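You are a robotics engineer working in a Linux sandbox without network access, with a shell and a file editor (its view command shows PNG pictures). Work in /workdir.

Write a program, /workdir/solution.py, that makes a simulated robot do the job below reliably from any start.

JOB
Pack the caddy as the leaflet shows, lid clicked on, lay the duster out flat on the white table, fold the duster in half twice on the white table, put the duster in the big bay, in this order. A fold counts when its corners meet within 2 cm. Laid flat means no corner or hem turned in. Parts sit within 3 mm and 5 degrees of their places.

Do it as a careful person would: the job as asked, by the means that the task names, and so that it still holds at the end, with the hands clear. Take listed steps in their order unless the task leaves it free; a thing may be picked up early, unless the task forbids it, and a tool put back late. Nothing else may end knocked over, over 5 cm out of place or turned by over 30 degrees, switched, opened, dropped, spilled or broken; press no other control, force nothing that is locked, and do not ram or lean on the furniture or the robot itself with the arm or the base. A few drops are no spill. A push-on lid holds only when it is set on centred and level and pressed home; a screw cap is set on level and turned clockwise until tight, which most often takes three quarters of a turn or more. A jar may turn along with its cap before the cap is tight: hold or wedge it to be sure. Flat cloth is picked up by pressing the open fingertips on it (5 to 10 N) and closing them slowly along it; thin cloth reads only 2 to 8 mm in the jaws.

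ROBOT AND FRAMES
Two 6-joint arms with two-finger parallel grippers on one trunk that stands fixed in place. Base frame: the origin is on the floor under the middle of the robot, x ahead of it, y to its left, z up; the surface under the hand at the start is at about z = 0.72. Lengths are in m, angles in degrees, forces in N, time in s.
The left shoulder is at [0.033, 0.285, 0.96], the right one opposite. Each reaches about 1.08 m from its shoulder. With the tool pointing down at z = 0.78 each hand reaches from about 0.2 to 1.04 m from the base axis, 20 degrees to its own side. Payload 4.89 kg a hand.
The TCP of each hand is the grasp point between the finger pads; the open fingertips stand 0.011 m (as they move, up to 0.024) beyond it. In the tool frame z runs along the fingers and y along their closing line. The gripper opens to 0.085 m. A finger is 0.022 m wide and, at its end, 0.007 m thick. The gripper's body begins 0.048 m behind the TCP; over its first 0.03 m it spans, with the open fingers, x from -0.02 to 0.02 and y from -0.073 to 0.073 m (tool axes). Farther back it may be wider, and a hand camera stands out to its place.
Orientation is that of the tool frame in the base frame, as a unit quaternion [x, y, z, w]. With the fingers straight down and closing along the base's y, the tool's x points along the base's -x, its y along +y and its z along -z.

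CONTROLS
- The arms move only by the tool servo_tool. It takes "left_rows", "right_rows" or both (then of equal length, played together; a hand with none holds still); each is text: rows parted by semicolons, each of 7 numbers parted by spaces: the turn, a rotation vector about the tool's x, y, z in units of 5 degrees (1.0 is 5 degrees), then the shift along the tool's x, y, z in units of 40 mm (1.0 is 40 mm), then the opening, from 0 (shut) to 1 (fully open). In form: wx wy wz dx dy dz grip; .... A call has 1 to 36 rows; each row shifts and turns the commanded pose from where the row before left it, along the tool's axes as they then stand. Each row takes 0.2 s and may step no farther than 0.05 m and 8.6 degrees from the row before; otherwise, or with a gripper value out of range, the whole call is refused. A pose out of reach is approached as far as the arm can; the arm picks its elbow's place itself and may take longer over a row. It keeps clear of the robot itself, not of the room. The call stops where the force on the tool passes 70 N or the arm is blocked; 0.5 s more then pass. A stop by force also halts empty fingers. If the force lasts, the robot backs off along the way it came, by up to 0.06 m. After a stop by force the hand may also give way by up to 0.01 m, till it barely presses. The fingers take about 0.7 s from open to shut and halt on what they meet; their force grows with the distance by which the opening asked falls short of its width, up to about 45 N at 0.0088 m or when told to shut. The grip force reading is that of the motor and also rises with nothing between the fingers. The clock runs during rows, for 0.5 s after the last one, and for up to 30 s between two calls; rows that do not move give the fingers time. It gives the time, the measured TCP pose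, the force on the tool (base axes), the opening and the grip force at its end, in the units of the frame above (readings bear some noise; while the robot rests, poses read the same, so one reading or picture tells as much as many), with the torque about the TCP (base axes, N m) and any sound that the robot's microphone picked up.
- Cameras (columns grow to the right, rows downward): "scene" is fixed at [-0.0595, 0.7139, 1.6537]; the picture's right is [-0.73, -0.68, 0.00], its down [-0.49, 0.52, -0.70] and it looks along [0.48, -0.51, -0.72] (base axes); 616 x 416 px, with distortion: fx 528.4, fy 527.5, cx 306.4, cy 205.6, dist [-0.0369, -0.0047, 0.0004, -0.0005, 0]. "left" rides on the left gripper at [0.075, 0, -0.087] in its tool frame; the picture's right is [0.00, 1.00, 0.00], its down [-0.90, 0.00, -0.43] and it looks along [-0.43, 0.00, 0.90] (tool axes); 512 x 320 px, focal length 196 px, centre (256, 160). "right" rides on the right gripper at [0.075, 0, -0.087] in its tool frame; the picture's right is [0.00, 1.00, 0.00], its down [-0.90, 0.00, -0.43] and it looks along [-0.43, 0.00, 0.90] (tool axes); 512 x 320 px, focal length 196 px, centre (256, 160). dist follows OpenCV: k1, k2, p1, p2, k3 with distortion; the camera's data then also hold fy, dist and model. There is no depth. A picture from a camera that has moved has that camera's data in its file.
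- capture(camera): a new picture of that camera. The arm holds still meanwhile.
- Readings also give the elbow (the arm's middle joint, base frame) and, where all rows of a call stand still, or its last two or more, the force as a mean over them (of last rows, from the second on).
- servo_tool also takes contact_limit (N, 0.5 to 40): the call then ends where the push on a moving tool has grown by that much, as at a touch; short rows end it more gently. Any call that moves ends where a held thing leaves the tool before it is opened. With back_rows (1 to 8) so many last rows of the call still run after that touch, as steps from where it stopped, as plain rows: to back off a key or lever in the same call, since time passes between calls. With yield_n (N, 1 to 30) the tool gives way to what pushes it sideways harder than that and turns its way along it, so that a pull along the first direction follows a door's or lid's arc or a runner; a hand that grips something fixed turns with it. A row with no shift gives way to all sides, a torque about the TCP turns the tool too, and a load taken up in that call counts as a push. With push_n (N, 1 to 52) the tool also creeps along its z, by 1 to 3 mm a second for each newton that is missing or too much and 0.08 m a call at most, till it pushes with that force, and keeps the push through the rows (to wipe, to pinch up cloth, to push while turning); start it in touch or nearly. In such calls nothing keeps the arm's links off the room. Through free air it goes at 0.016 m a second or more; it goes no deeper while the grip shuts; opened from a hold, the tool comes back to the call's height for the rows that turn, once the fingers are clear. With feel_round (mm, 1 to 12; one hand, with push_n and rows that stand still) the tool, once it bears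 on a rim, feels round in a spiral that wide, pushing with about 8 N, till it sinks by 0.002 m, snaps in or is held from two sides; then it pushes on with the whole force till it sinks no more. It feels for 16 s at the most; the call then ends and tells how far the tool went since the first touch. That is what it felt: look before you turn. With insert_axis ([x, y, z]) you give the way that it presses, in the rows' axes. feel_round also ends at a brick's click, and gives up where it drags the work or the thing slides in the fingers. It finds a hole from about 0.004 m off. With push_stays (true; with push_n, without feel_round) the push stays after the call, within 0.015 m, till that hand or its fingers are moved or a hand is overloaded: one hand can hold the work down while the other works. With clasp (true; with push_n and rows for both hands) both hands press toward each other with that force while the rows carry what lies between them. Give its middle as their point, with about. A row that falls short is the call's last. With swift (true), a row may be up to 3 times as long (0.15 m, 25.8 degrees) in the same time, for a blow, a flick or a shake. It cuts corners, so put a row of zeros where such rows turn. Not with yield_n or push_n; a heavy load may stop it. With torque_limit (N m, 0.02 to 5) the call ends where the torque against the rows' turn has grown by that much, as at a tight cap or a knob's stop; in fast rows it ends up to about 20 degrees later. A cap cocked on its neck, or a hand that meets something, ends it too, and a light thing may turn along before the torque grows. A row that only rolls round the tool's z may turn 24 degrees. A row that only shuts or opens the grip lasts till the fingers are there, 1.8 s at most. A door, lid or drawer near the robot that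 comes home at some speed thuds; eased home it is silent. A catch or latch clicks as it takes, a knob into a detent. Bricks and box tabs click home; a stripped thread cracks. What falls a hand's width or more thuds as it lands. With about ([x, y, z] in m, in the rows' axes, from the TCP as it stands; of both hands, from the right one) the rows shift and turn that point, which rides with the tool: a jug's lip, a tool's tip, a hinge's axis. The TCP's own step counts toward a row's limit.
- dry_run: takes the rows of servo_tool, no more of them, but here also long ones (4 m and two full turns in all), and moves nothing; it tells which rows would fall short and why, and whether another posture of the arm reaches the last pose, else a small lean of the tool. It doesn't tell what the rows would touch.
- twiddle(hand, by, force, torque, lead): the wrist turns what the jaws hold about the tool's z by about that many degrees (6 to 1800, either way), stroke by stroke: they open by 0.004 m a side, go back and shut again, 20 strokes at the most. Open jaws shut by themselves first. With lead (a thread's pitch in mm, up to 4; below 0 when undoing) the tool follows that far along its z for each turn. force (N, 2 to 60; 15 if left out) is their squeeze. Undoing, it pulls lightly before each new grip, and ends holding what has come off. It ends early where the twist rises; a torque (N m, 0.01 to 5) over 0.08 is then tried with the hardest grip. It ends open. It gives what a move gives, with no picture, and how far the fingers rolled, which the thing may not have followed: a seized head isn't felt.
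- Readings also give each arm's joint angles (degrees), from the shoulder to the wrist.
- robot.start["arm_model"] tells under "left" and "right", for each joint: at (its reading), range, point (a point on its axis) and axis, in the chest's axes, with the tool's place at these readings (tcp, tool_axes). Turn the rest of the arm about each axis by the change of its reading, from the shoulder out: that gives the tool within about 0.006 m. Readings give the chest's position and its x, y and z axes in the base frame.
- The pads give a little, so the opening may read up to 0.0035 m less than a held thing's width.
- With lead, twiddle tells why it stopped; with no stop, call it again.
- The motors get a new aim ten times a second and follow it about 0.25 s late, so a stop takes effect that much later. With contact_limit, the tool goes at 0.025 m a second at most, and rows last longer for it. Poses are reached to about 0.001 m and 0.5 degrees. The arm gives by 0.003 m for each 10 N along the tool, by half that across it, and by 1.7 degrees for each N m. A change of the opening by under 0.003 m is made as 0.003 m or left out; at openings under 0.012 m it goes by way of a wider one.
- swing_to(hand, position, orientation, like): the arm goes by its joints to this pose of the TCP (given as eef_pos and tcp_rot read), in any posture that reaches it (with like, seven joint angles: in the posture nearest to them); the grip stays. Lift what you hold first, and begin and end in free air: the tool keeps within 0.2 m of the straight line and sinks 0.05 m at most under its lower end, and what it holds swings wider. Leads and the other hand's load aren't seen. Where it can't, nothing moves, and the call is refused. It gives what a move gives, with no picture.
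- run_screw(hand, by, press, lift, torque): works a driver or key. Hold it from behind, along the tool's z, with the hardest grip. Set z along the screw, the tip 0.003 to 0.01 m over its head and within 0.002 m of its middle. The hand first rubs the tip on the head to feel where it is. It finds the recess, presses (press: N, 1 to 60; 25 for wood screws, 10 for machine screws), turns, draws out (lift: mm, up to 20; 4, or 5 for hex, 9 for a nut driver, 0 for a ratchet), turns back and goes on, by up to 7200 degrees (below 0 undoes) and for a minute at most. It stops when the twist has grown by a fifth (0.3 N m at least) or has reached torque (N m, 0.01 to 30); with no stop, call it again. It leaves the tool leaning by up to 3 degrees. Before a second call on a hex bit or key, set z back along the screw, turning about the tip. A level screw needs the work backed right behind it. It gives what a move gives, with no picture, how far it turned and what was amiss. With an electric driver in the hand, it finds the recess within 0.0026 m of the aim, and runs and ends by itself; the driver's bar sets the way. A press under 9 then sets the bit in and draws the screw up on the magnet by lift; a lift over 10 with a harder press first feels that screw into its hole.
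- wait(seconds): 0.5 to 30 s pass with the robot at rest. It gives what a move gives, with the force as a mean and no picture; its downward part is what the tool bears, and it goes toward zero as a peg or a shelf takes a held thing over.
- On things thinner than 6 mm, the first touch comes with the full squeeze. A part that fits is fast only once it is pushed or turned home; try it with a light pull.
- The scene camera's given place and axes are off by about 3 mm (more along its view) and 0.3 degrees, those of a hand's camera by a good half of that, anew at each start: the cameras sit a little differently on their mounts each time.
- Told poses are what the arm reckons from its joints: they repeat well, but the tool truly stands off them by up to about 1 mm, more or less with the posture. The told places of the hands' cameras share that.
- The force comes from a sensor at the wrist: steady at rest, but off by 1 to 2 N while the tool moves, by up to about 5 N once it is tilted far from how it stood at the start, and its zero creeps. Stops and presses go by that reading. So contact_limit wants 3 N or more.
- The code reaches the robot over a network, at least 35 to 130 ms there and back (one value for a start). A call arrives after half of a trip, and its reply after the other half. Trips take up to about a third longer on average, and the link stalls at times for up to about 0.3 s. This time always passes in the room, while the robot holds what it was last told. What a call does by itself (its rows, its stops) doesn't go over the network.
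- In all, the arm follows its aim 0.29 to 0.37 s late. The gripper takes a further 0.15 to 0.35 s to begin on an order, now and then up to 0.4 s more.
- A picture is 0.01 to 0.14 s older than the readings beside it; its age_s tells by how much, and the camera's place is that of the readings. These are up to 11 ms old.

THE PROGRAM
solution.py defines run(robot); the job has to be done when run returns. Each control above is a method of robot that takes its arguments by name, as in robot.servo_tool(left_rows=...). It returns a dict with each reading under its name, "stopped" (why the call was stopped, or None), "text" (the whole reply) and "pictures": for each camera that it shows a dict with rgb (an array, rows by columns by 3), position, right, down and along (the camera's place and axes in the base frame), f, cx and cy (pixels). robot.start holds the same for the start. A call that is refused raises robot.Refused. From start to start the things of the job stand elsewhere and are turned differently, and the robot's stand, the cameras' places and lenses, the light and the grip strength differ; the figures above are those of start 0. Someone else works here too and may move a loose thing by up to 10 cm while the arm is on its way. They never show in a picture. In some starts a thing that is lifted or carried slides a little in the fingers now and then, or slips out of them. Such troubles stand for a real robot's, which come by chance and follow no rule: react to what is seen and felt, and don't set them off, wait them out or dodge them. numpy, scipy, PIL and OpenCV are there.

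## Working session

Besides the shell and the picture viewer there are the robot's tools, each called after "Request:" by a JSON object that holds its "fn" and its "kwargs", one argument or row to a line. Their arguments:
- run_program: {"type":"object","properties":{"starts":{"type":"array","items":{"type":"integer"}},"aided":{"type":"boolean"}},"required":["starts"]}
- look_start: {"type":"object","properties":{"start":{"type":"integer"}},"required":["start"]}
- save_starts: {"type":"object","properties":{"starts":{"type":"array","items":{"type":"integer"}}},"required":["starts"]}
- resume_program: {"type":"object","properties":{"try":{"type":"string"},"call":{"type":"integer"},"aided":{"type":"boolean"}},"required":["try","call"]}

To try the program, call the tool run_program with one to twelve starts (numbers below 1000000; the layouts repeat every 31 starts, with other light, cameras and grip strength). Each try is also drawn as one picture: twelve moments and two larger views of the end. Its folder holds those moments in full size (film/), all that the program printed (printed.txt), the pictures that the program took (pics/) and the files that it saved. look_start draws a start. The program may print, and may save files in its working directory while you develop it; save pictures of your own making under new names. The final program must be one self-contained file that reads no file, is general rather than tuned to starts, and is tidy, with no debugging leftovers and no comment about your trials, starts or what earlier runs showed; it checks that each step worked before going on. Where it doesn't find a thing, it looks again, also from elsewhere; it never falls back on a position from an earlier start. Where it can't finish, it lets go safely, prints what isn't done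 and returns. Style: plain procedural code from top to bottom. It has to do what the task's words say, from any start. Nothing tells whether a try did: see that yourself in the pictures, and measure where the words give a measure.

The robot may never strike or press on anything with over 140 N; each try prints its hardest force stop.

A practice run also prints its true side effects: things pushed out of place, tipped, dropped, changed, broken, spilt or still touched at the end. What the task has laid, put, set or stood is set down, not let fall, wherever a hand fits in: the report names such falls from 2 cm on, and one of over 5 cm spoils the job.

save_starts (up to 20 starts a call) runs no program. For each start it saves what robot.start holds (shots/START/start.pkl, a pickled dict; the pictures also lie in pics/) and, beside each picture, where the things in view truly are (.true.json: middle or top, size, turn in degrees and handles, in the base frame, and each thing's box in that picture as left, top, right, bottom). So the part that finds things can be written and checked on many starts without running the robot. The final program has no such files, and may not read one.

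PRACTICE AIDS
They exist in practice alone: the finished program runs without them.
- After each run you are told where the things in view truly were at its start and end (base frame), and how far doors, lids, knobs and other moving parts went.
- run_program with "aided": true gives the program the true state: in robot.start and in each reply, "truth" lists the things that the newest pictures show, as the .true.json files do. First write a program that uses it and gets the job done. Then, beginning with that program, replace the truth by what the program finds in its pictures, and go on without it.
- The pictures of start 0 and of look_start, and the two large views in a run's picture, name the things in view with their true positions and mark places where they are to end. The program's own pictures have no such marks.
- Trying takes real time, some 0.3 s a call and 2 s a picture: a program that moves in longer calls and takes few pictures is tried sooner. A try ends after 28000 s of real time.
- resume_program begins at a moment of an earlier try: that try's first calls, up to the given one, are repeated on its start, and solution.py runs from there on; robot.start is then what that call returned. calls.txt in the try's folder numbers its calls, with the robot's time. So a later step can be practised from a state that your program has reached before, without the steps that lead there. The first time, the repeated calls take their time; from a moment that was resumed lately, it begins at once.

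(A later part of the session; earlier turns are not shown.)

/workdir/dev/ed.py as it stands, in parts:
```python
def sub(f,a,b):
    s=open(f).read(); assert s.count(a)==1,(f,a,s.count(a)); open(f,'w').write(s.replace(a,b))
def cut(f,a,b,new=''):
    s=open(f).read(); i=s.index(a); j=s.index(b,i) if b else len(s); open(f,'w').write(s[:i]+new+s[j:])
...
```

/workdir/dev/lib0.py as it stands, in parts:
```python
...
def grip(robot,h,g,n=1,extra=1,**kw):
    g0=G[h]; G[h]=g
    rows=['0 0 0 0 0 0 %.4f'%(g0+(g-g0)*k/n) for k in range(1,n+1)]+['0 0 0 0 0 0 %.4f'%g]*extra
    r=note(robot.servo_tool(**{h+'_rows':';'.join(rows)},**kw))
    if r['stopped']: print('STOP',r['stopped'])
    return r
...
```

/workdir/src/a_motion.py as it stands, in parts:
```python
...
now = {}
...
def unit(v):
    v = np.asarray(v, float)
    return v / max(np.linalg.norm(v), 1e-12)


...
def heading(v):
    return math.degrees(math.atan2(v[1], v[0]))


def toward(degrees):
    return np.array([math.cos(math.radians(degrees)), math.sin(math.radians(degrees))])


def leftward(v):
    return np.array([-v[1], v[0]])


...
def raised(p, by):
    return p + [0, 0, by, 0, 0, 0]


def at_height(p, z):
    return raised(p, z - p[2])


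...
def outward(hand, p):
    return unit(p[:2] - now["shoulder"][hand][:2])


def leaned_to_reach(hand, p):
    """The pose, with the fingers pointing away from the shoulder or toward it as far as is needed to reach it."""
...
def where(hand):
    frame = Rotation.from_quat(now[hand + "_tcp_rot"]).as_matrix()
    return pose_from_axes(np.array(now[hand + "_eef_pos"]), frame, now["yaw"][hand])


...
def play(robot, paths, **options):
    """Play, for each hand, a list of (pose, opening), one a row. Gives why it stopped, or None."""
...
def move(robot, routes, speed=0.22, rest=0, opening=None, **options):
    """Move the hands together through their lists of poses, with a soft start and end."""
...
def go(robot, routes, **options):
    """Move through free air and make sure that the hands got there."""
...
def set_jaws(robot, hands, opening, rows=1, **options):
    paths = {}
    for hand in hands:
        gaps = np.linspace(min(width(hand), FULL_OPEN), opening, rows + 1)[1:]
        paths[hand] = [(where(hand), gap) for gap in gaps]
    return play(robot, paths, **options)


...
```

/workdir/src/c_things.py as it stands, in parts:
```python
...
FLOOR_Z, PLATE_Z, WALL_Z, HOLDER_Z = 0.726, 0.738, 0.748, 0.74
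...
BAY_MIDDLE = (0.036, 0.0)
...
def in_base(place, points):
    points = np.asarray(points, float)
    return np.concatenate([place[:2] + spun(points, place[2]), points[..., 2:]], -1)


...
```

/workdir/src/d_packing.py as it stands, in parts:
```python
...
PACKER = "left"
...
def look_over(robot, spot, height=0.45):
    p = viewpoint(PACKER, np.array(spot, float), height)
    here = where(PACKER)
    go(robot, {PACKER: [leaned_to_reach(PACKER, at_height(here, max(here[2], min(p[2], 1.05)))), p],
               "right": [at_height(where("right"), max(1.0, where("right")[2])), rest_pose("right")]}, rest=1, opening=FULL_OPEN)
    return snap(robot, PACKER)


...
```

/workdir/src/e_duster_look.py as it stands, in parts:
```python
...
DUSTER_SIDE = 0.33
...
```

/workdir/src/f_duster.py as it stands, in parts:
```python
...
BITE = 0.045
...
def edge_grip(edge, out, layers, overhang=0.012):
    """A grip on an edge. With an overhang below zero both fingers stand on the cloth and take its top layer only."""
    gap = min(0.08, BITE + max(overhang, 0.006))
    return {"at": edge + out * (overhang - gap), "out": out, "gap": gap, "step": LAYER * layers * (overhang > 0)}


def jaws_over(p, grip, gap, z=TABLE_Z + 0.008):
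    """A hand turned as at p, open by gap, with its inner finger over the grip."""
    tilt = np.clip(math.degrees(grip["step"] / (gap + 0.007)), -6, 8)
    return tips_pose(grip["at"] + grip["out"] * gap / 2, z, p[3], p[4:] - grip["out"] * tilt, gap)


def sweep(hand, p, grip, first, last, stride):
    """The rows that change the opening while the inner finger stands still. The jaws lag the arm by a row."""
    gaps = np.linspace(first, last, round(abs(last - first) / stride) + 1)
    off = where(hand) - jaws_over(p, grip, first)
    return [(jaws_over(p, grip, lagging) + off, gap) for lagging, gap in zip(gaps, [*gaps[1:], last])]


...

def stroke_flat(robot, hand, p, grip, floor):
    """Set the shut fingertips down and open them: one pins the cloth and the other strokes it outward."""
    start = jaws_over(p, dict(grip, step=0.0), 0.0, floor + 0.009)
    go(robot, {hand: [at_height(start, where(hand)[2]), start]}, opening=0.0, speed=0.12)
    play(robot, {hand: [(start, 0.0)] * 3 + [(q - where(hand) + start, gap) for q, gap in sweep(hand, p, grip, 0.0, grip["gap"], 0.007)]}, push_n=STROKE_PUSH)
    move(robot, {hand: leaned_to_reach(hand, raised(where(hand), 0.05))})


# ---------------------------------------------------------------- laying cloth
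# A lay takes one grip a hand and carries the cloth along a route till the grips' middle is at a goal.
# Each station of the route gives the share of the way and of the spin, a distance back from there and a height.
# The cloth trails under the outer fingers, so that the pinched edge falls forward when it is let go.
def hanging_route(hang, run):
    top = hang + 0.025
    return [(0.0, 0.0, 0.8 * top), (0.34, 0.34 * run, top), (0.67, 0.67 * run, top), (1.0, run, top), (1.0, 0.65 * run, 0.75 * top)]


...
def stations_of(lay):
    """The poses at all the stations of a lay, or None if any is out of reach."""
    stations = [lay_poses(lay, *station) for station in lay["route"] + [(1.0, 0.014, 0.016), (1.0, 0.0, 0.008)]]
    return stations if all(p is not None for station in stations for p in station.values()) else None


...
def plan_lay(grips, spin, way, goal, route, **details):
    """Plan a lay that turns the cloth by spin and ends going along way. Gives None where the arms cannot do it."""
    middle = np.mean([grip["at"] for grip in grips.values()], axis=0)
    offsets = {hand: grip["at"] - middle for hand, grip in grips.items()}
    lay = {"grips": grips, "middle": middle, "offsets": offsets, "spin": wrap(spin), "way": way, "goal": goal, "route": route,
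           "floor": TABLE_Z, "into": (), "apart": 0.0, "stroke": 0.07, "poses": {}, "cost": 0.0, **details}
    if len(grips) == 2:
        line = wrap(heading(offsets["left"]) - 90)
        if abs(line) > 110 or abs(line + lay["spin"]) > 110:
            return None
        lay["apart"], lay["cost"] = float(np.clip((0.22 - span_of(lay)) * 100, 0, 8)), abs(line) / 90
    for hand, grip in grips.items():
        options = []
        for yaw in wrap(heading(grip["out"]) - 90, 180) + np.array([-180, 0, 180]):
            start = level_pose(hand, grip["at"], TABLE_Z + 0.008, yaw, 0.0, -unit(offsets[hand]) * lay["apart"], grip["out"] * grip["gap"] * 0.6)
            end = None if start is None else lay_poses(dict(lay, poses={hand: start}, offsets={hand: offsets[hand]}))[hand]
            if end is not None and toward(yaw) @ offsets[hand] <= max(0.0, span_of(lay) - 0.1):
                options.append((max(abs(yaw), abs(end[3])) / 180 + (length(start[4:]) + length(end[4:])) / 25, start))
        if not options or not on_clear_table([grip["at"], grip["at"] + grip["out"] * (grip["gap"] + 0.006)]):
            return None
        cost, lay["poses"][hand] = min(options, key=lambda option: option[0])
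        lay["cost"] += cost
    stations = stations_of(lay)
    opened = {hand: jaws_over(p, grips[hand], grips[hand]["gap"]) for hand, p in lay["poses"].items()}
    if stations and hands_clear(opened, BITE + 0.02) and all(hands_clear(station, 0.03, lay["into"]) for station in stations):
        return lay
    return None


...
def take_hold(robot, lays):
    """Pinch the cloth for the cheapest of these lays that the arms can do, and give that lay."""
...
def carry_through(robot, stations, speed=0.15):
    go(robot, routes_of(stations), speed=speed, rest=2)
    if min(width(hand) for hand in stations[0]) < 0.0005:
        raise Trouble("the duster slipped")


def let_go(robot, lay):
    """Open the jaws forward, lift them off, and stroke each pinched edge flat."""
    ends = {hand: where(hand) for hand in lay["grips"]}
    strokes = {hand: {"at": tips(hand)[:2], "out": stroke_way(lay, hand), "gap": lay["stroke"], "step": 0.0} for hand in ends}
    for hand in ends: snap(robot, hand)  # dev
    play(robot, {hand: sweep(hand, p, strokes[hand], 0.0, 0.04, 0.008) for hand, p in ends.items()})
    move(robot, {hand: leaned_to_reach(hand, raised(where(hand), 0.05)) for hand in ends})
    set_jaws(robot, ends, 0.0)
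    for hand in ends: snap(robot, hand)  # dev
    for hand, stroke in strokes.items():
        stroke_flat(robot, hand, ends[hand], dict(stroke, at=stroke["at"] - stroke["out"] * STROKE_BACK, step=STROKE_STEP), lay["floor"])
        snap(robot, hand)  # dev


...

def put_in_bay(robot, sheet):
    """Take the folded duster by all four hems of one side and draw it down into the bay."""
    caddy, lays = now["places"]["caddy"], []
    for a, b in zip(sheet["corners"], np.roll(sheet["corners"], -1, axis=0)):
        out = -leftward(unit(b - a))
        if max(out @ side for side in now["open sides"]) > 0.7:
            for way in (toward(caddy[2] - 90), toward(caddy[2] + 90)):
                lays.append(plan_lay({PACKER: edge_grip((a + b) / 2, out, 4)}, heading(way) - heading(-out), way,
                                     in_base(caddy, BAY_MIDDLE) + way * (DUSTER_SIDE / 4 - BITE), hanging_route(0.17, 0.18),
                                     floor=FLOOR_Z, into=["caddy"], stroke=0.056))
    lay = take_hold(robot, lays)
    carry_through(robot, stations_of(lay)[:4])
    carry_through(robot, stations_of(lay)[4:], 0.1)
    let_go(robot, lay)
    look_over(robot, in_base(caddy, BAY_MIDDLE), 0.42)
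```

```bash
cd /workdir; cat dev/lab.py dev/x13.py dev/wrap.py dev/build.py dev/vl.py dev/fl dev/ed.py dev/env.py; echo; cut -c1-260 runs/039_start155/log.txt | head -150
```

```text
import os
ROUNDS = 11; STROKE_PUSH = 5; STROKE_BACK = 0.012; STROKE_STEP = -0.0012; FOLD_SHORT = 0.0
def K():
    return np.array(TRUTH['duster']['own_corners'])
def meet(tag, say=True):
    k = K()
    text = '%s %s z%s %s %s' % (tag, sorted(round(length(k[i] - k[j]) * 1000) for i in range(4) for j in range(i)), np.round(k[:, 2] * 1000 - 720).astype(int).tolist(), TRUTH['duster']['lies_open'], TRUTH['duster']['top_z'])
    log('MEET', text)
    if say: print(text)
def lab_begin(robot, caddy, holder, spot):
    begin(robot)
    now['opening'] = {h: FULL_OPEN for h in HANDS}
    for h in HANDS: now['yaw'][h] = where(h)[3]
    now['spot'] = now['duster'] = np.array(spot); now['heap'] = None; now['held'] = []; now['open sides'] = []
    now['packed'] = list(PARTS); note_caddy(np.array(caddy)); now['feet'] = {n: PARTS[n]['rest'] for n in PARTS}; now['places']['holder'] = np.array(holder)
    grid = make_grid(np.array(caddy[:2]) + [-0.195, -0.86], np.array(caddy[:2]) + [0.41, -0.2], 0.005); now['clear'] = (grid, np.ones(grid['shape'], bool))
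def pop():
    lines = open('/workdir/dev/queue.txt').read().strip().split('\n')
    open('/workdir/dev/queue.txt', 'w').write('\n'.join(lines[1:]) + '\n')
    print(lines[0]); log('PARAMS', lines[0])
    V = eval('dict(%s)' % lines[0]); globals().update({k: v for k, v in V.items() if k.isupper()})
    return V
def run(robot):
    V = pop()
    far = TRUTH['white table']['top'][0] > 0.7
    lab_begin(robot, *(([0.658, 0.259, 0.0], [0.754, 0.103, -15.0], [0.6713, -0.1453]) if far else ([0.41, 0.209, 0.0], [0.522, 0.043, 0.0], [0.4709, -0.1977])))
    sheet = measure_sheet(robot); meet('start')
    if sheet['sides'].min() > 0.25:
        sheet = fold_in_half(robot, sheet, 1); meet('fold1')
    else:
        now['open sides'] = [unit(K()[:, :2].mean(0) - sheet['middle'])]
    sheet = fold_in_half(robot, sheet, 2); meet('fold2')
    if V.get('bay', 1): put_in_bay(robot, sheet); meet('bay')


# ---- development only
import pickle, traceback, time as _time
_log = open('log.txt', 'w')
_views = []
TRUTH = {}
TN = {'tin': 'little wax tin', 'lid': 'red wax lid', 'cork': 'cork block', 'brush': 'wax brush', 'stick': 'dark filler stick', 'caddy': 'polishing caddy', 'holder': 'brush holder'}
def log(*a):
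    print(*[np.round(x, 4).tolist() if isinstance(x, np.ndarray) else (round(x, 4) if isinstance(x, float) else x) for x in a], file=_log, flush=True)
def print_(*a):
    log('PRINT', *a); print(*a)
def log_lay(lay):
    _views[-1]['lay'] = lay
    log('LAY', len(_views) - 1, np.array(lay.get('note', 0), float), 'cost', lay['cost'], 'way', lay['way'], 'spin', lay['spin'], *lay['poses'].values())
def true_skew(sheet):
    if 'duster' not in TRUTH: return 0.0
    K = np.array(TRUTH['duster']['own_corners'])[:, :2]
    K = K[[np.argmin(np.linalg.norm(K - c, axis=1)) for c in sheet['corners']]]
    return np.array([length(K[0] - K[2]), length(K[1] - K[3])])
class Logged:
    def __init__(self, robot):
        self.robot = robot; self.start = robot.start; self.Refused = robot.Refused; self.n = 0
        for t in robot.start.get('truth', []): TRUTH[t['name']] = t
    def __getattr__(self, name):
        def call(**kw):
            r = getattr(self.robot, name)(**kw)
            self.n += 1
            for t in r.get('truth', []): TRUTH[t['name']] = t
            who = '<'.join(f.name for f in traceback.extract_stack()[-2:-7:-1] if f.name not in ('play', 'move', 'go', 'run', '<module>', '_run', 'snap'))
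            if name == 'dry_run':
                log('#%d' % self.n, 'dry', r['text'].replace('\n', ' | ')[:260])
            elif name == 'capture':
                d = [t for t in r.get('truth', []) if t['name'] == 'duster']
                log('#%d' % self.n, 'capture', len(_views), kw['camera'], who, *([d[0]['own_corners'], d[0]['lies_open'], d[0]['top_z']] if d else []))
            else:
                s = ''
                for h in HANDS:
                    if h + '_rows' in kw or (name != 'servo_tool' and h + '_eef_pos' in r):
                        if h + '_eef_pos' not in r: continue
                        p = pose_from_axes(np.array(r[h + '_eef_pos']), Rotation.from_quat(r[h + '_tcp_rot']).as_matrix(), 0)
                        s += ' %s%d[%.4f %.4f %.4f|%.1f %.1f %.1f] F%s w%.4f' % (h[0].upper(), kw.get(h + '_rows', '').count(';') + 1, *p, r[h + '_force'], r[h + '_grip_width'])
                        if 'press' in who or 'pinch' in who or 'smooth' in who: s += ' T%s' % r[h + '_torque']
                if 'duster' in TRUTH and not any(f.name == 'pack_caddy' for f in traceback.extract_stack()) and 'overhead' not in who: s += '\n   K ' + str(np.round(np.array(TRUTH['duster']['own_corners']) * 1000).astype(int).tolist())
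                extra = [l for l in r['text'].split('\n') if not l.startswith(('clock', 'left_', 'right_', 'chest', 'left joints', 'right joints'))]
                log('#%d' % self.n, r.get('clock'), who, {k: v for k, v in kw.items() if not k.endswith('_rows')} or '', s, *extra)
            return r
        return call
_snap = snap
def snap(robot, hand):
    v = _snap(robot, hand)
    _views.append({**{k: x for k, x in v.items() if k not in ('colour', 'free', 'rgb')}, 'png': cv2.imencode('.png', v['rgb'])[1], 'truth': dict(TRUTH), 'call': robot.n,
                   'who': [f.name for f in traceback.extract_stack()[-2:-7:-1]]})
    return v
_run = run
def run(robot):
    try:
        _run(Logged(robot))
    except Exception:
        log(traceback.format_exc()); print(traceback.format_exc().splitlines()[-1][:200])
    finally:
        pickle.dump(_views, open('views.pkl', 'wb'))
import sys,glob
parts=[a for a in sys.argv[1:] if a!='final']
src=sorted(glob.glob('/workdir/src/*.py'))
s=''.join(open(f).read() for f in src)
if 'final' in sys.argv:
    s=''.join(l for l in s.splitlines(True) if not l.rstrip().endswith('# dev'))
else:
    s+=''.join('\n\n'+open(f).read() for f in parts)+open('/workdir/dev/wrap.py').read()
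open('/workdir/solution.py','w').write(s)
compile(s,'solution.py','exec')
from env import *
# vl.py run... : raw close-ups of lab runs
ims=[]
for r in sys.argv[1:]:
    d=runs(int(r))[0]
    for i,v in enumerate(views(d)):
        im=np.ascontiguousarray(v['rgb'][40:300,76:436,::-1]); cv2.putText(im,'%s %d %s'%(r,i,v['hand']),(2,14),0,0.5,(0,0,255),1); ims.append(im)
mont(ims,'/workdir/view/a.png',4,1.1)
#!/usr/bin/env python3
# fl run... : corners through a lab run, in the frame of the two hands (across the fold line, along it, z)
import sys,re,glob,numpy as np
for r in sys.argv[1:]:
    L=open(glob.glob('/workdir/runs/%03d_*/log.txt'%int(r))[0]).read().split('\n'); P={}; last=None; print(r,L[0])
    for k,l in enumerate(L):
        if not l.startswith('#'): continue
        for h,v,w in re.findall(r' ([LR])\d+\[([^|]*)\|[^\]]*\] F\[[^\]]*\] w(\S+)',l): P[h]=np.array([float(x) for x in v.split()])*1000; P[h+'w']=float(w)*1000
        m=re.search(r'\[\[0\..*?\]\]',l) if 'capture' in l else re.search(r'\[\[.*?\]\]',L[k+1]) if L[k+1].startswith('   K') else None
        if not m or 'L' not in P or 'R' not in P: continue
        K=np.array(eval(m.group()),float); K=K*1000 if K.max()<5 else K
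        m=(P['L']+P['R'])/2; a=(P['L']-P['R'])[:2]; a/=np.linalg.norm(a); b=np.array([a[1],-a[0]])
        out=' '.join('(%4d %4d %3d)'%((q[:2]-m[:2])@b,(q[:2]-m[:2])@a,q[2]-720) for q in K)
        if out!=last: print('  %-12s w%4.1f %4.1f z%3d'%(l.split()[2].split('<')[0][:12],P['Lw'],P['Rw'],m[2]-744),out)
        last=out
def sub(f,a,b):
    s=open(f).read(); assert s.count(a)==1,(f,a,s.count(a)); open(f,'w').write(s.replace(a,b))
def cut(f,a,b,new=''):
    s=open(f).read(); i=s.index(a); j=s.index(b,i) if b else len(s); open(f,'w').write(s[:i]+new+s[j:])
A='src/a_motion.py'; B='src/b_pictures.py'; C='src/c_things.py'; D='src/d_packing.py'; E='src/e_duster_look.py'; F='src/f_duster.py'
import glob,pickle,sys,json,os
sys.path.insert(0,'/workdir/dev')
from mont import mont
def log(*a): pass
for f in sorted(glob.glob('/workdir/src/*.py')): exec(compile(open(f).read(),f,'exec'))
now['shoulder']={h:np.array([0.06,0.42*SIDE[h],0.96]) for h in HANDS}
def views(run):
    V=pickle.load(open(run+'/views.pkl','rb'))
    for v in V:
        v['rgb']=cv2.imdecode(v['png'],1); v['free']=gripper_free(v); v['colour']=balanced(v)
    return V
def runs(n): return sorted(glob.glob('/workdir/runs/%03d_*'%n),key=lambda d:(len(d),d))
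def show(colour):
    return np.ascontiguousarray(np.clip(colour[::-1,::-1,::-1]*200,0,255).astype(np.uint8))
def px(grid,p):
    c=(np.asarray(p)[:2]-grid['low'])/grid['cell']
    return (int(round(grid['shape'][1]-1-c[1])),int(round(grid['shape'][0]-1-c[0])))
now["places"]={}; now["feet"]={}; now["held"]=[]
exec(open("/workdir/dev/lab.py").read())

PARAMS bay=1
#1 614.9 overhead<look_at_duster   L27[0.4488 0.4500 1.0807|-0.2 0.1 -0.0] F[-0.2, -0.9, 0.0] w0.0848 R27[0.4711 -0.2560 1.1111|-90.1 -0.1 10.0] F[0.1, 0.3, -0.3] w0.0853 stops so far: 2, the hardest at 70 N
#2 capture 0 right overhead<look_at_duster<measure_sheet [[0.419, -0.032, 0.721], [0.652, -0.263, 0.722], [0.658, -0.266, 0.721], [0.418, -0.033, 0.721]] 0.52 0.73
#3 621.4 overhead<look_at_duster   L27[0.4488 0.4501 1.0807|-0.2 0.1 -0.0] F[0.0, -0.9, 0.5] w0.0848 R27[0.4792 -0.1474 1.1119|89.9 -0.1 -10.1] F[0.6, 0.2, -1.1] w0.0853 stops so far: 2, the hardest at 70 N
#4 capture 1 right overhead<look_at_duster<measure_sheet [[0.419, -0.032, 0.721], [0.652, -0.263, 0.722], [0.658, -0.266, 0.721], [0.418, -0.033, 0.721]] 0.52 0.73
SHEET2 0.4994 [0.3298, 0.1647, 0.3348, 0.1641] [0.0029, 0.0009, 0.0051, 0.0088] [0.0012, 0.0006, 0.0015, 0.0013] [0.0036, -0.003] [[0.3064, -0.1462], [0.5401, -0.3789], [0.6587, -0.2646], [0.4211, -0.0287]]
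MEET start [1, 7, 328, 328, 334, 334] z[1, 2, 1, 1] 0.52 0.73
#5 dry every row is in reach
LAY 1 [0.0, 0.0] cost 2.8012 way [-0.7156, 0.6985] spin 1.7348 [0.6161, -0.2431, 0.7533, -136.0383, -5.7584, -5.5534] [0.5244, -0.3315, 0.7533, 43.9617, 5.7584, 5.5534]
#6 626.8 take_hold<fold_in_half   L21[0.6192 -0.2422 0.8017|-135.6 -6.1 -5.3] F[0.8, -0.2, 0.1] w0.0568 R21[0.5245 -0.3310 0.8025|44.2 5.6 5.7] F[-0.3, 0.7, -0.1] w0.0573
   K [[419, -32, 721], [652, -263, 722], [658, -266, 721], [418, -33, 721]] stops so far: 2, the hardest at 70 N
#7 628.5 press_evenly<pinch   L5[0.6361 -0.2649 0.7506|-136.0 -6.6 -4.7] F[0.6, -0.6, 0.0] w0.0568 T[0.09, 0.09, 0.01]
   K [[419, -32, 721], [652, -263, 722], [658, -266, 721], [418, -33, 721]] stops so far: 2, the hardest at 70 N
#8 630.4 press_evenly<pinch<take_hold<fold_in_half {'push_n': 8, 'push_stays': True}  L6[0.6357 -0.2650 0.7420|-136.0 -6.6 -4.2] F[1.3, 1.4, 8.7] w0.0573 T[0.12, 0.02, 0.02]
   K [[419, -32, 721], [652, -263, 722], [658, -266, 721], [418, -33, 721]] stops so far: 2, the hardest at 70 N
SHARE left 0.0018 0.5903 [0.7, 2.0, 8.7] 0.0026
#9 634.5 pinch<take_hold<fold_in_half {'push_n': 8}  L15[0.6186 -0.2474 0.7466|-136.2 -11.0 0.2] F[0.9, -3.3, 8.0] w0.0035 T[0.23, 0.04, -0.03]
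   K [[427, -34, 721], [626, -240, 729], [627, -238, 722], [426, -34, 721]] stops so far: 2, the hardest at 70 N
#10 635.6 pinch<take_hold<fold_in_half   L2[0.6153 -0.2417 0.7493|-136.2 -6.0 -5.4] F[1.4, -0.7, -0.3] w0.0032 T[0.11, 0.22, -0.02]
   K [[428, -34, 721], [623, -236, 731], [625, -234, 725], [426, -34, 721]] stops so far: 2, the hardest at 70 N
PINCH left 0.057 0.0018 [-5.7584, -5.5534] 0.0032
#11 capture 2 left pinch<take_hold<fold_in_half [[0.428, -0.034, 0.721], [0.623, -0.236, 0.731], [0.625, -0.234, 0.725], [0.426, -0.034, 0.721]] 0.48 0.745
#12 637.5 press_evenly<pinch   R5[0.5451 -0.3524 0.7498|43.7 4.9 6.5] F[-0.3, 0.4, 0.2] w0.0573 T[-0.04, -0.08, 0.0]
   K [[428, -34, 721], [623, -236, 731], [626, -234, 724], [426, -34, 721]] stops so far: 2, the hardest at 70 N
#13 639.4 press_evenly<pinch<take_hold<fold_in_half {'push_n': 8, 'push_stays': True}  R6[0.5459 -0.3512 0.7407|44.0 4.6 6.6] F[-2.2, -2.0, 8.8] w0.0580 T[-0.21, 0.03, -0.1]
   K [[428, -34, 721], [623, -236, 731], [625, -234, 724], [426, -34, 721]] stops so far: 2, the hardest at 70 N
SHARE right 0.0018 0.5773 [-1.9, -2.4, 8.6] 0.0014
#14 643.3 pinch<take_hold<fold_in_half {'push_n': 8}  R15[0.5297 -0.3340 0.7457|44.2 0.7 11.2] F[2.3, -2.8, 9.2] w0.0032 T[-0.08, -0.08, 0.01]
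   K [[429, -40, 721], [623, -236, 731], [625, -234, 724], [427, -40, 721]] stops so far: 2, the hardest at 70 N
#15 644.5 pinch<take_hold<fold_in_half   R2[0.5225 -0.3302 0.7497|43.9 5.2 5.8] F[0.1, -0.1, -0.7] w0.0032 T[0.04, -0.03, 0.0]
   K [[428, -39, 721], [623, -236, 731], [625, -234, 724], [427, -40, 721]] stops so far: 2, the hardest at 70 N
PINCH right 0.057 0.0018 [5.7584, 5.5534] 0.0032
#16 capture 3 right pinch<take_hold<fold_in_half [[0.428, -0.039, 0.721], [0.623, -0.236, 0.731], [0.625, -0.234, 0.724], [0.427, -0.04, 0.721]] 0.44 0.749
#17 647.9 carry_through<fold_in_half   L13[0.4889 -0.1235 0.8003|-134.3 -5.8 -5.7] F[1.4, -0.8, 0.6] w0.0032 R13[0.4026 -0.2125 0.8012|45.5 5.5 5.5] F[0.7, -0.2, -0.1] w0.0032
   K [[428, -39, 721], [497, -118, 783], [499, -116, 776], [427, -40, 721]] stops so far: 2, the hardest at 70 N
#18 capture 4 left aimed<fold_in_half [[0.428, -0.039, 0.721], [0.497, -0.118, 0.783], [0.499, -0.116, 0.776], [0.427, -0.04, 0.721]] 0.29 0.799
TARGET left [0.4298, -0.0362] [0.0088, -0.0075] [[-0.0007, -0.0033], [-0.0006, -0.0047]]
#19 capture 5 right aimed<fold_in_half [[0.428, -0.039, 0.721], [0.497, -0.118, 0.783], [0.499, -0.116, 0.776], [0.427, -0.04, 0.721]] 0.29 0.799
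TARGET right [0.3133, -0.1563] [0.0068, -0.0102] [[-0.0001, -0.1627], [-0.0002, -0.1641]]
#20 651.5 carry_through<fold_in_half   L10[0.4479 -0.0832 0.7540|-133.9 -5.8 -5.7] F[0.9, -1.8, 1.1] w0.0032 R10[0.3603 -0.1723 0.7546|46.0 5.8 6.2] F[1.7, -0.5, 3.7] w0.0027
   K [[418, -33, 721], [456, -77, 736], [458, -75, 730], [418, -34, 721]] stops so far: 2, the hardest at 70 N
#21 capture 6 left let_go<fold_in_half [[0.418, -0.033, 0.721], [0.456, -0.077, 0.736], [0.458, -0.075, 0.73], [0.418, -0.034, 0.721]] 0.27 0.759
#22 capture 7 right let_go<fold_in_half [[0.418, -0.033, 0.721], [0.456, -0.077, 0.736], [0.458, -0.075, 0.73], [0.418, -0.034, 0.721]] 0.27 0.759
#23 654.4 let_go<fold_in_half   L6[0.4333 -0.0696 0.7521|-133.9 -5.6 -5.8] F[1.5, -1.0, -0.4] w0.0395 R6[0.3456 -0.1590 0.7524|45.9 5.4 5.9] F[0.7, 0.2, -0.2] w0.0400
   K [[418, -33, 722], [440, -52, 740], [451, -61, 741], [418, -33, 721]] stops so far: 2, the hardest at 70 N
#24 655.5 let_go<fold_in_half   L2[0.4326 -0.0688 0.8026|-133.9 -5.6 -5.9] F[0.7, -0.4, 0.0] w0.0395 R2[0.3448 -0.1587 0.8018|45.9 5.5 5.9] F[0.2, 0.1, -0.3] w0.0400
   K [[418, -33, 722], [440, -52, 740], [451, -61, 741], [418, -33, 721]] stops so far: 2, the hardest at 70 N
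#25 657.3 set_jaws<let_go<fold_in_half   L1[0.4328 -0.0689 0.8027|-133.8 -5.5 -5.9] F[0.6, -0.9, -0.9] w0.0000 R1[0.3450 -0.1587 0.8018|45.9 5.5 5.9] F[0.1, 0.3, -0.8] w0.0000
   K [[418, -33, 722], [440, -52, 740], [451, -61, 741], [418, -33, 721]] stops so far: 2, the hardest at 70 N
#26 capture 8 left let_go<fold_in_half [[0.418, -0.033, 0.722], [0.44, -0.052, 0.74], [0.451, -0.061, 0.741], [0.418, -0.033, 0.721]] 0.27 0.743
#27 capture 9 right let_go<fold_in_half [[0.418, -0.033, 0.722], [0.44, -0.052, 0.74], [0.451, -0.061, 0.741], [0.418, -0.033, 0.721]] 0.27 0.743
#28 659.2 stroke_flat<let_go   L5[0.4564 -0.0923 0.7543|-133.7 -5.7 -5.6] F[-0.1, -0.1, -0.1] w0.0000
   K [[418, -33, 722], [440, -52, 740], [451, -61, 741], [418, -33, 721]] stops so far: 2, the hardest at 70 N
#29 663.3 stroke_flat<let_go<fold_in_half {'push_n': 5}  L14[0.4280 -0.0667 0.7400|-134.2 -2.4 -9.1] F[1.0, -1.9, 3.2] w0.0715
   K [[366, -7, 722], [393, -17, 739], [397, -17, 741], [366, -8, 721]] stops so far: 2, the hardest at 70 N
#30 664.4 stroke_flat<let_go<fold_in_half   L2[0.4279 -0.0657 0.7888|-134.2 -2.2 -9.3] F[0.8, -0.8, 0.1] w0.0707
   K [[366, -7, 722], [392, -17, 740], [401, -18, 742], [366, -8, 721]] stops so far: 2, the hardest at 70 N
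#31 capture 10 left let_go<fold_in_half [[0.366, -0.007, 0.722], [0.392, -0.017, 0.74], [0.401, -0.018, 0.742], [0.366, -0.008, 0.721]] 0.27 0.742
#32 666.3 stroke_flat<let_go   R5[0.3692 -0.1808 0.7545|45.9 5.9 6.3] F[0.4, 0.7, 0.2] w0.0000
   K [[366, -7, 722], [392, -17, 740], [401, -18, 742], [366, -8, 721]] stops so far: 2, the hardest at 70 N
#33 670.2 stroke_flat<let_go<fold_in_half {'push_n': 5}  R14[0.3438 -0.1528 0.7382|46.3 9.2 2.7] F[1.5, 0.5, 3.3] w0.0712
   K [[386, 16, 722], [408, -5, 740], [415, -9, 743], [386, 15, 721]] stops so far: 2, the hardest at 70 N
#34 671.3 stroke_flat<let_go<fold_in_half   R2[0.3428 -0.1528 0.7871|46.4 9.2 2.6] F[0.1, 0.0, 0.1] w0.0705
   K [[386, 16, 722], [408, -5, 740], [416, -10, 743], [386, 15, 721]] stops so far: 2, the hardest at 70 N
#35 capture 11 right let_go<fold_in_half [[0.386, 0.016, 0.722], [0.408, -0.005, 0.74], [0.416, -0.01, 0.743], [0.386, 0.015, 0.721]] 0.27 0.743
#36 676.7 overhead<look_at_duster   L23[0.4482 0.4502 1.0797|0.2 0.3 0.0] F[0.6, -1.0, 0.9] w0.0853 R23[0.4293 -0.2138 1.1118|-90.1 0.5 9.9] F[-0.4, -0.3, -1.0] w0.0853 stops so far: 2, the hardest at 70 N
#37 capture 12 right overhead<look_at_duster<measure_sheet [[0.386, 0.016, 0.722], [0.408, -0.005, 0.74], [0.416, -0.01, 0.743], [0.386, 0.015, 0.721]] 0.27 0.743
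#38 683.1 overhead<look_at_duster   L27[0.4502 0.4505 1.0797|0.1 -0.1 -0.3] F[0.7, -1.1, 0.0] w0.0853 R27[0.3925 -0.0399 1.1121|89.9 -0.4 -9.7] F[1.1, -0.5, -0.3] w0.0853 stops so far: 2, the hardest at 70 N
#39 capture 13 right overhead<look_at_duster<measure_sheet [[0.386, 0.016, 0.722], [0.408, -0.005, 0.74], [0.416, -0.01, 0.743], [0.386, 0.015, 0.721]] 0.27 0.743
SHEET2 0.2535 [0.1668, 0.1691, 0.1697, 0.1617] [0.004, 0.0017, 0.0048, 0.0063] [0.0008, 0.0006, 0.0013, 0.0008] [0.0042, -0.0029] [[0.2737, -0.0974], [0.3935, -0.2135], [0.5151, -0.096], [0.3883, 0.0167]]
MEET fold2 [1, 10, 35, 35, 45, 45] z[2, 20, 23, 1] 0.27 0.743
#40 dry every row is in reach
LAY 13 0.0 cost 0.2314 way [0.0, -1.0] spin 41.648 [0.4218, -0.0733, 0.752, -41.648, 0.0, 0.0]
#41 687.6 take_hold<put_in_bay   L17[0.4196 -0.0717 0.7993|-41.7 -0.1 0.3] F[-0.3, -0.4, -0.5] w0.0573 R17[0.4494 -0.5707 1.0809|-0.1 0.1 -0.2] F[1.1, 0.4, -0.2] w0.0853
   K [[386, 16, 722], [408, -5, 740], [416, -10, 743], [386, 15, 721]] stops so far: 2, the hardest at 70 N
#42 689.3 press_evenly<pinch   L5[0.4417 -0.0503 0.7490|-41.7 -2.1 -2.2] F[0.6, -0.1, 0.3] w0.0573 T[0.02, 0.11, 0.02]
   K [[386, 16, 722], [408, -5, 740], [416, -10, 743], [386, 15, 721]] stops so far: 2, the hardest at 70 N
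#43 691.2 press_evenly<pinch<take_hold<put_in_bay {'push_n': 8, 'push_stays': True}  L6[0.4416 -0.0520 0.7411|-41.6 -2.0 -2.2] F[-0.2, 1.7, 8.7] w0.0580 T[0.41, -0.03, 0.05]
   K [[386, 16, 722], [408, -5, 740], [416, -9, 743], [386, 15, 721]] stops so far: 2, the hardest at 70 N
SHARE left 0.0036 1.2015 [-0.8, 1.8, 8.4] 0.0017
#44 692.6 press_evenly<pinch<take_hold<put_in_bay {'push_n': 8, 'push_stays': True}  L3[0.4415 -0.0521 0.7407|-41.5 -1.7 -1.8] F[-0.7, 1.3, 9.6] w0.0580 T[0.44, 0.06, 0.05]
   K [[386, 16, 722], [408, -5, 740], [416, -9, 743], [386, 15, 721]] stops so far: 2, the hardest at 70 N
SHARE left 0.0029 1.0903 [-1.3, 1.4, 9.3] 0.0013
#45 693.9 press_evenly<pinch<take_hold<put_in_bay {'push_n': 8, 'push_stays': True}  L3[0.4411 -0.0526 0.7409|-41.5 -1.3 -1.6] F[-1.0, 0.6, 7.5] w0.0575 T[0.28, 0.11, 0.04]
   K [[386, 16, 722], [408, -5, 740], [416, -10, 743], [386, 15, 721]] stops so far: 2, the hardest at 70 N
SHARE left 0.0022 0.9556 [-1.6, 0.7, 7.2] 0.0013
#46 695.2 press_evenly<pinch<take_hold<put_in_bay {'push_n': 8, 'push_stays': True}  L3[0.4404 -0.0533 0.7407|-41.5 -1.0 -1.2] F[0.7, 1.6, 7.8] w0.0580 T[0.14, 0.23, 0.02]
   K [[386, 16, 722], [408, -5, 740], [416, -10, 743], [386, 15, 721]] stops so far: 2, the hardest at 70 N
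SHARE left 0.0015 0.4748 [0.1, 1.7, 7.5] 0.0013
#47 699.1 pinch<take_hold<put_in_bay {'push_n': 8}  L15[0.4250 -0.0717 0.7460|-41.7 -5.0 -6.0] F[1.7, 1.5, 9.0] w0.0080 T[0.15, 0.08, 0.01]
   K [[381, -4, 730], [394, -43, 752], [411, -48, 742], [388, -5, 726]] stops so far: 2, the hardest at 70 N
#48 700.2 pinch<take_hold<put_in_bay   L2[0.4197 -0.0732 0.7480|-41.6 -0.4 -0.3] F[0.6, -0.6, 0.3] w0.0075 T[0.08, 0.09, 0.02]
   K [[377, -4, 730], [385, -42, 755], [405, -48, 745], [384, -5, 727]] stops so far: 2, the hardest at 70 N
PINCH left 0.057 0.0015 [0.0, 0.0] 0.0075
#49 capture 14 left pinch<take_hold<put_in_bay [[0.377, -0.003, 0.73], [0.385, -0.042, 0.755], [0.405, -0.048, 0.745], [0.384, -0.005, 0.727]] 0.23 0.755
#50 705.7 carry_through<put_in_bay   L23[0.4464 0.3509 0.9465|0.0 0.1 0.5] F[0.4, -0.8, -0.3] w0.0073
   K [[368, 372, 913], [396, 341, 943], [417, 357, 948], [372, 375, 910]] stops so far: 2, the hardest at 70 N
#51 709.8 carry_through<put_in_bay   L17[0.4458 0.1709 0.7601|-0.1 -0.0 -0.1] F[0.2, 0.1, 3.0] w0.0075
   K [[365, 195, 745], [396, 159, 756], [419, 178, 761], [373, 200, 744]] stops so far: 2, the hardest at 70 N
#52 capture 15 left let_go<put_in_bay [[0.365, 0.195, 0.745], [0.396, 0.159, 0.756], [0.419, 0.178, 0.761], [0.373, 0.2, 0.744]] 0.18 0.776
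#53 711.9 let_go<put_in_bay   L6[0.4455 0.1506 0.7572|-0.1 -0.2 -0.1] F[0.5, -0.6, 0.5] w0.0405
   K [[359, 155, 757], [386, 132, 727], [414, 121, 727], [364, 173, 756]] stops so far: 2, the hardest at 70 N
#54 713.0 let_go<put_in_bay   L2[0.4451 0.1505 0.8079|-0.1 -0.2 -0.2] F[-0.5, -1.4, 0.2] w0.0405
   K [[356, 142, 743], [382, 131, 728], [414, 121, 727], [364, 172, 756]] stops so far: 2, the hardest at 70 N
#55 714.5 set_jaws<let_go<put_in_bay   L1[0.4451 0.1504 0.8079|-0.1 -0.2 -0.2] F[-0.4, -0.9, -0.1] w0.0000
   K [[356, 141, 743], [382, 131, 728], [414, 121, 727], [364, 172, 756]] stops so far: 2, the hardest at 70 N
#56 capture 16 left let_go<put_in_bay [[0.356, 0.141, 0.743], [0.382, 0.131, 0.728], [0.414, 0.121, 0.727], [0.364, 0.172, 0.756]] 0.24 0.769
#57 716.3 stroke_flat<let_go   L5[0.4466 0.1830 0.7587|-0.1 0.1 -0.0] F[0.5, -0.2, 0.4] w0.0000
   K [[356, 141, 743], [382, 131, 728], [414, 121, 727], [364, 172, 756]] stops so far: 2, the hardest at 70 N
#58 720.3 stroke_flat<let_go<put_in_bay {'push_n': 5}  L12[0.4457 0.1533 0.7483|0.0 0.0 4.6] F[0.1, -0.2, 2.8] w0.0573
   K [[356, 115, 740], [377, 122, 726], [412, 109, 726], [361, 128, 750]] stops so far: 2, the hardest at 70 N
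#59 721.4 stroke_flat<let_go<put_in_bay   L2[0.4450 0.1533 0.7974|-0.1 0.1 4.6] F[0.2, -0.6, 0.0] w0.0565
   K [[356, 115, 740], [377, 122, 727], [412, 109, 727], [361, 128, 750]] stops so far: 2, the hardest at 70 N
#60 capture 17 left let_go<put_in_bay [[0.356, 0.115, 0.74], [0.377, 0.122, 0.727], [0.412, 0.109, 0.727], [0.361, 0.128, 0.75]] 0.23 0.768
#61 724.2 look_over<put_in_bay   L10[0.5055 0.2089 1.0413|-0.1 -10.2 0.1] F[0.8, -0.4, -0.8] w0.0853 R10[0.4498 -0.5695 1.0801|-0.1 0.1 -0.1] F[0.3, 0.5, -0.8] w0.0853
   K [[356, 115, 740], [377, 122, 727], [412, 109, 727], [361, 128, 750]] stops so far: 2, the hardest at 70 N
#62 capture 18 left look_over<put_in_bay [[0.356, 0.115, 0.74], [0.377, 0.122, 0.727], [0.412, 0.109, 0.727], [0.361, 0.128, 0.75]] 0.23 0.768
MEET bay [17, 26, 29, 37, 58, 59] z[20, 7, 7, 30] 0.23 0.768
```

```bash
cd /workdir
python3 - <<'E'
exec(open('dev/ed.py').read())
cut(F,'def stroke_flat(','\n\n# ---------------------------------------------------------------- laying cloth','''def stroke_flat(robot, hand, p, grip, floor):
    """Set one fingertip down to pin the cloth, and open the jaws so that the other strokes it outward."""
    start = jaws_over(p, grip, 0.013, floor + 0.009)
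    go(robot, {hand: [at_height(start, where(hand)[2]), start]}, opening=0.013, speed=0.12, rest=1)
    play(robot, {hand: [(start, 0.013)] * 5}, push_n=STROKE_PUSH, push_stays=True)
    play(robot, {hand: sweep(hand, p, grip, 0.013, grip["gap"], 0.005)}, push_n=STROKE_PUSH)
    move(robot, {hand: leaned_to_reach(hand, raised(where(hand), 0.05))})
''')
sub(F,'''    set_jaws(robot, ends, 0.0)
''','')
sub(F,'"stroke": 0.07,','"stroke": 0.084,')
cut(F,'def put_in_bay(',None,'''def put_in_bay(robot, sheet):
    """Take the folded duster by its last fold and draw it down into the bay."""
    caddy, lays = now["places"]["caddy"], []
    for a, b in zip(sheet["corners"], np.roll(sheet["corners"], -1, axis=0)):
        out = -leftward(unit(b - a))
        if out @ now["open sides"][-1] < -0.7:
            for way in (toward(caddy[2] - 90), toward(caddy[2] + 90)):
                lays.append(plan_lay({PACKER: edge_grip((a + b) / 2, out, 3)}, heading(way) - heading(out * BAY_FLIP), way,
                                     in_base(caddy, BAY_MIDDLE) + way * (DUSTER_SIDE / 4 - BITE), hanging_route(0.15, 0.17),
                                     floor=FLOOR_Z, into=["caddy"], stroke=0.075))
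    lay = take_hold(robot, lays)
    carry_through(robot, stations_of(lay)[:4])
    carry_through(robot, stations_of(lay)[4:], 0.1)
    let_go(robot, lay)
    look_over(robot, in_base(caddy, BAY_MIDDLE), 0.42)
''')
sub('dev/lab.py','STROKE_PUSH = 5; STROKE_BACK = 0.012; STROKE_STEP = -0.0012; FOLD_SHORT = 0.0','STROKE_PUSH = 8; STROKE_BACK = 0.028; STROKE_STEP = -0.002; FOLD_SHORT = 0.0; BAY_FLIP = 1')
E
python3 dev/build.py dev/lab.py dev/x13.py; printf 'bay=1\nbay=1\n' > dev/queue.txt
```

```text
(no output)
```

Request:
{"fn": "resume_program", "kwargs": {
  "try": "runs/018_start155",
  "call": 287,
  "aided": true
}}

```text
start 155: the program ran to its end; ended at 723 s after 60 calls; force stops 0; side effects: none; picture: runs/040_start155/film.png
truly, at the start (base frame, m): little wax tin middle [0.292, 0.03, 0.736], turned 120.0 degrees; cork block middle [0.388, 0.03, 0.735], turned -6.0 degrees; dark filler stick middle [0.547, 0.043, 0.755], turned -90.0 degrees; wax brush middle [0.497, 0.043, 0.767], turned -90.0 degrees; red wax lid middle [0.557, -0.063, 0.725], turned 7.0 degrees; duster middle [0.465, -0.226, 0.744], its own corners [[0.505, -0.272, 0.721], [0.454, -0.365, 0.721], [0.537, -0.259, 0.735], [0.399, -0.083, 0.721]], 21% lying open; white table top [0.517, -0.06, 0.72], turned -90.0 degrees; big bay top [0.444, 0.21, 0.725], turned -90.0 degrees; caddy leaflet middle [0.718, 0.28, 0.853], turned -92.0 degrees; brush holder middle [0.522, 0.043, 0.73], turned -90.0 degrees; polishing caddy middle [0.408, 0.21, 0.734], turned -90.0 degrees
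truly, at the end (base frame, m): little wax tin middle [0.297, 0.279, 0.742], turned 98.0 degrees; cork block middle [0.296, 0.217, 0.741], turned -90.0 degrees; dark filler stick middle [0.296, 0.167, 0.756], turned 179.0 degrees; wax brush middle [0.296, 0.126, 0.768], turned -116.0 degrees; red wax lid middle [0.297, 0.279, 0.758], turned -14.0 degrees; duster middle [0.46, 0.185, 0.735], its own corners [[0.555, 0.25, 0.727], [0.551, 0.227, 0.745], [0.549, 0.204, 0.742], [0.527, 0.266, 0.727]], 23% lying open; white table top [0.517, -0.06, 0.72], turned -90.0 degrees; big bay top [0.446, 0.209, 0.725], turned -90.0 degrees; caddy leaflet middle [0.718, 0.28, 0.853], turned -92.0 degrees; polishing caddy middle [0.41, 0.209, 0.734], turned -90.0 degrees; brush holder middle [0.522, 0.043, 0.73], turned -90.0 degrees; upright divider middle [0.453, -0.875, 0.768], turned -90.0 degrees
bay=1
start [1, 7, 328, 328, 334, 334] z[1, 2, 1, 1] 0.52 0.73
fold2 [1, 5, 20, 20, 23, 23] z[1, 14, 12, 1] 0.27 0.738
bay [23, 29, 32, 49, 49, 67] z[7, 25, 22, 7] 0.23 0.764
```

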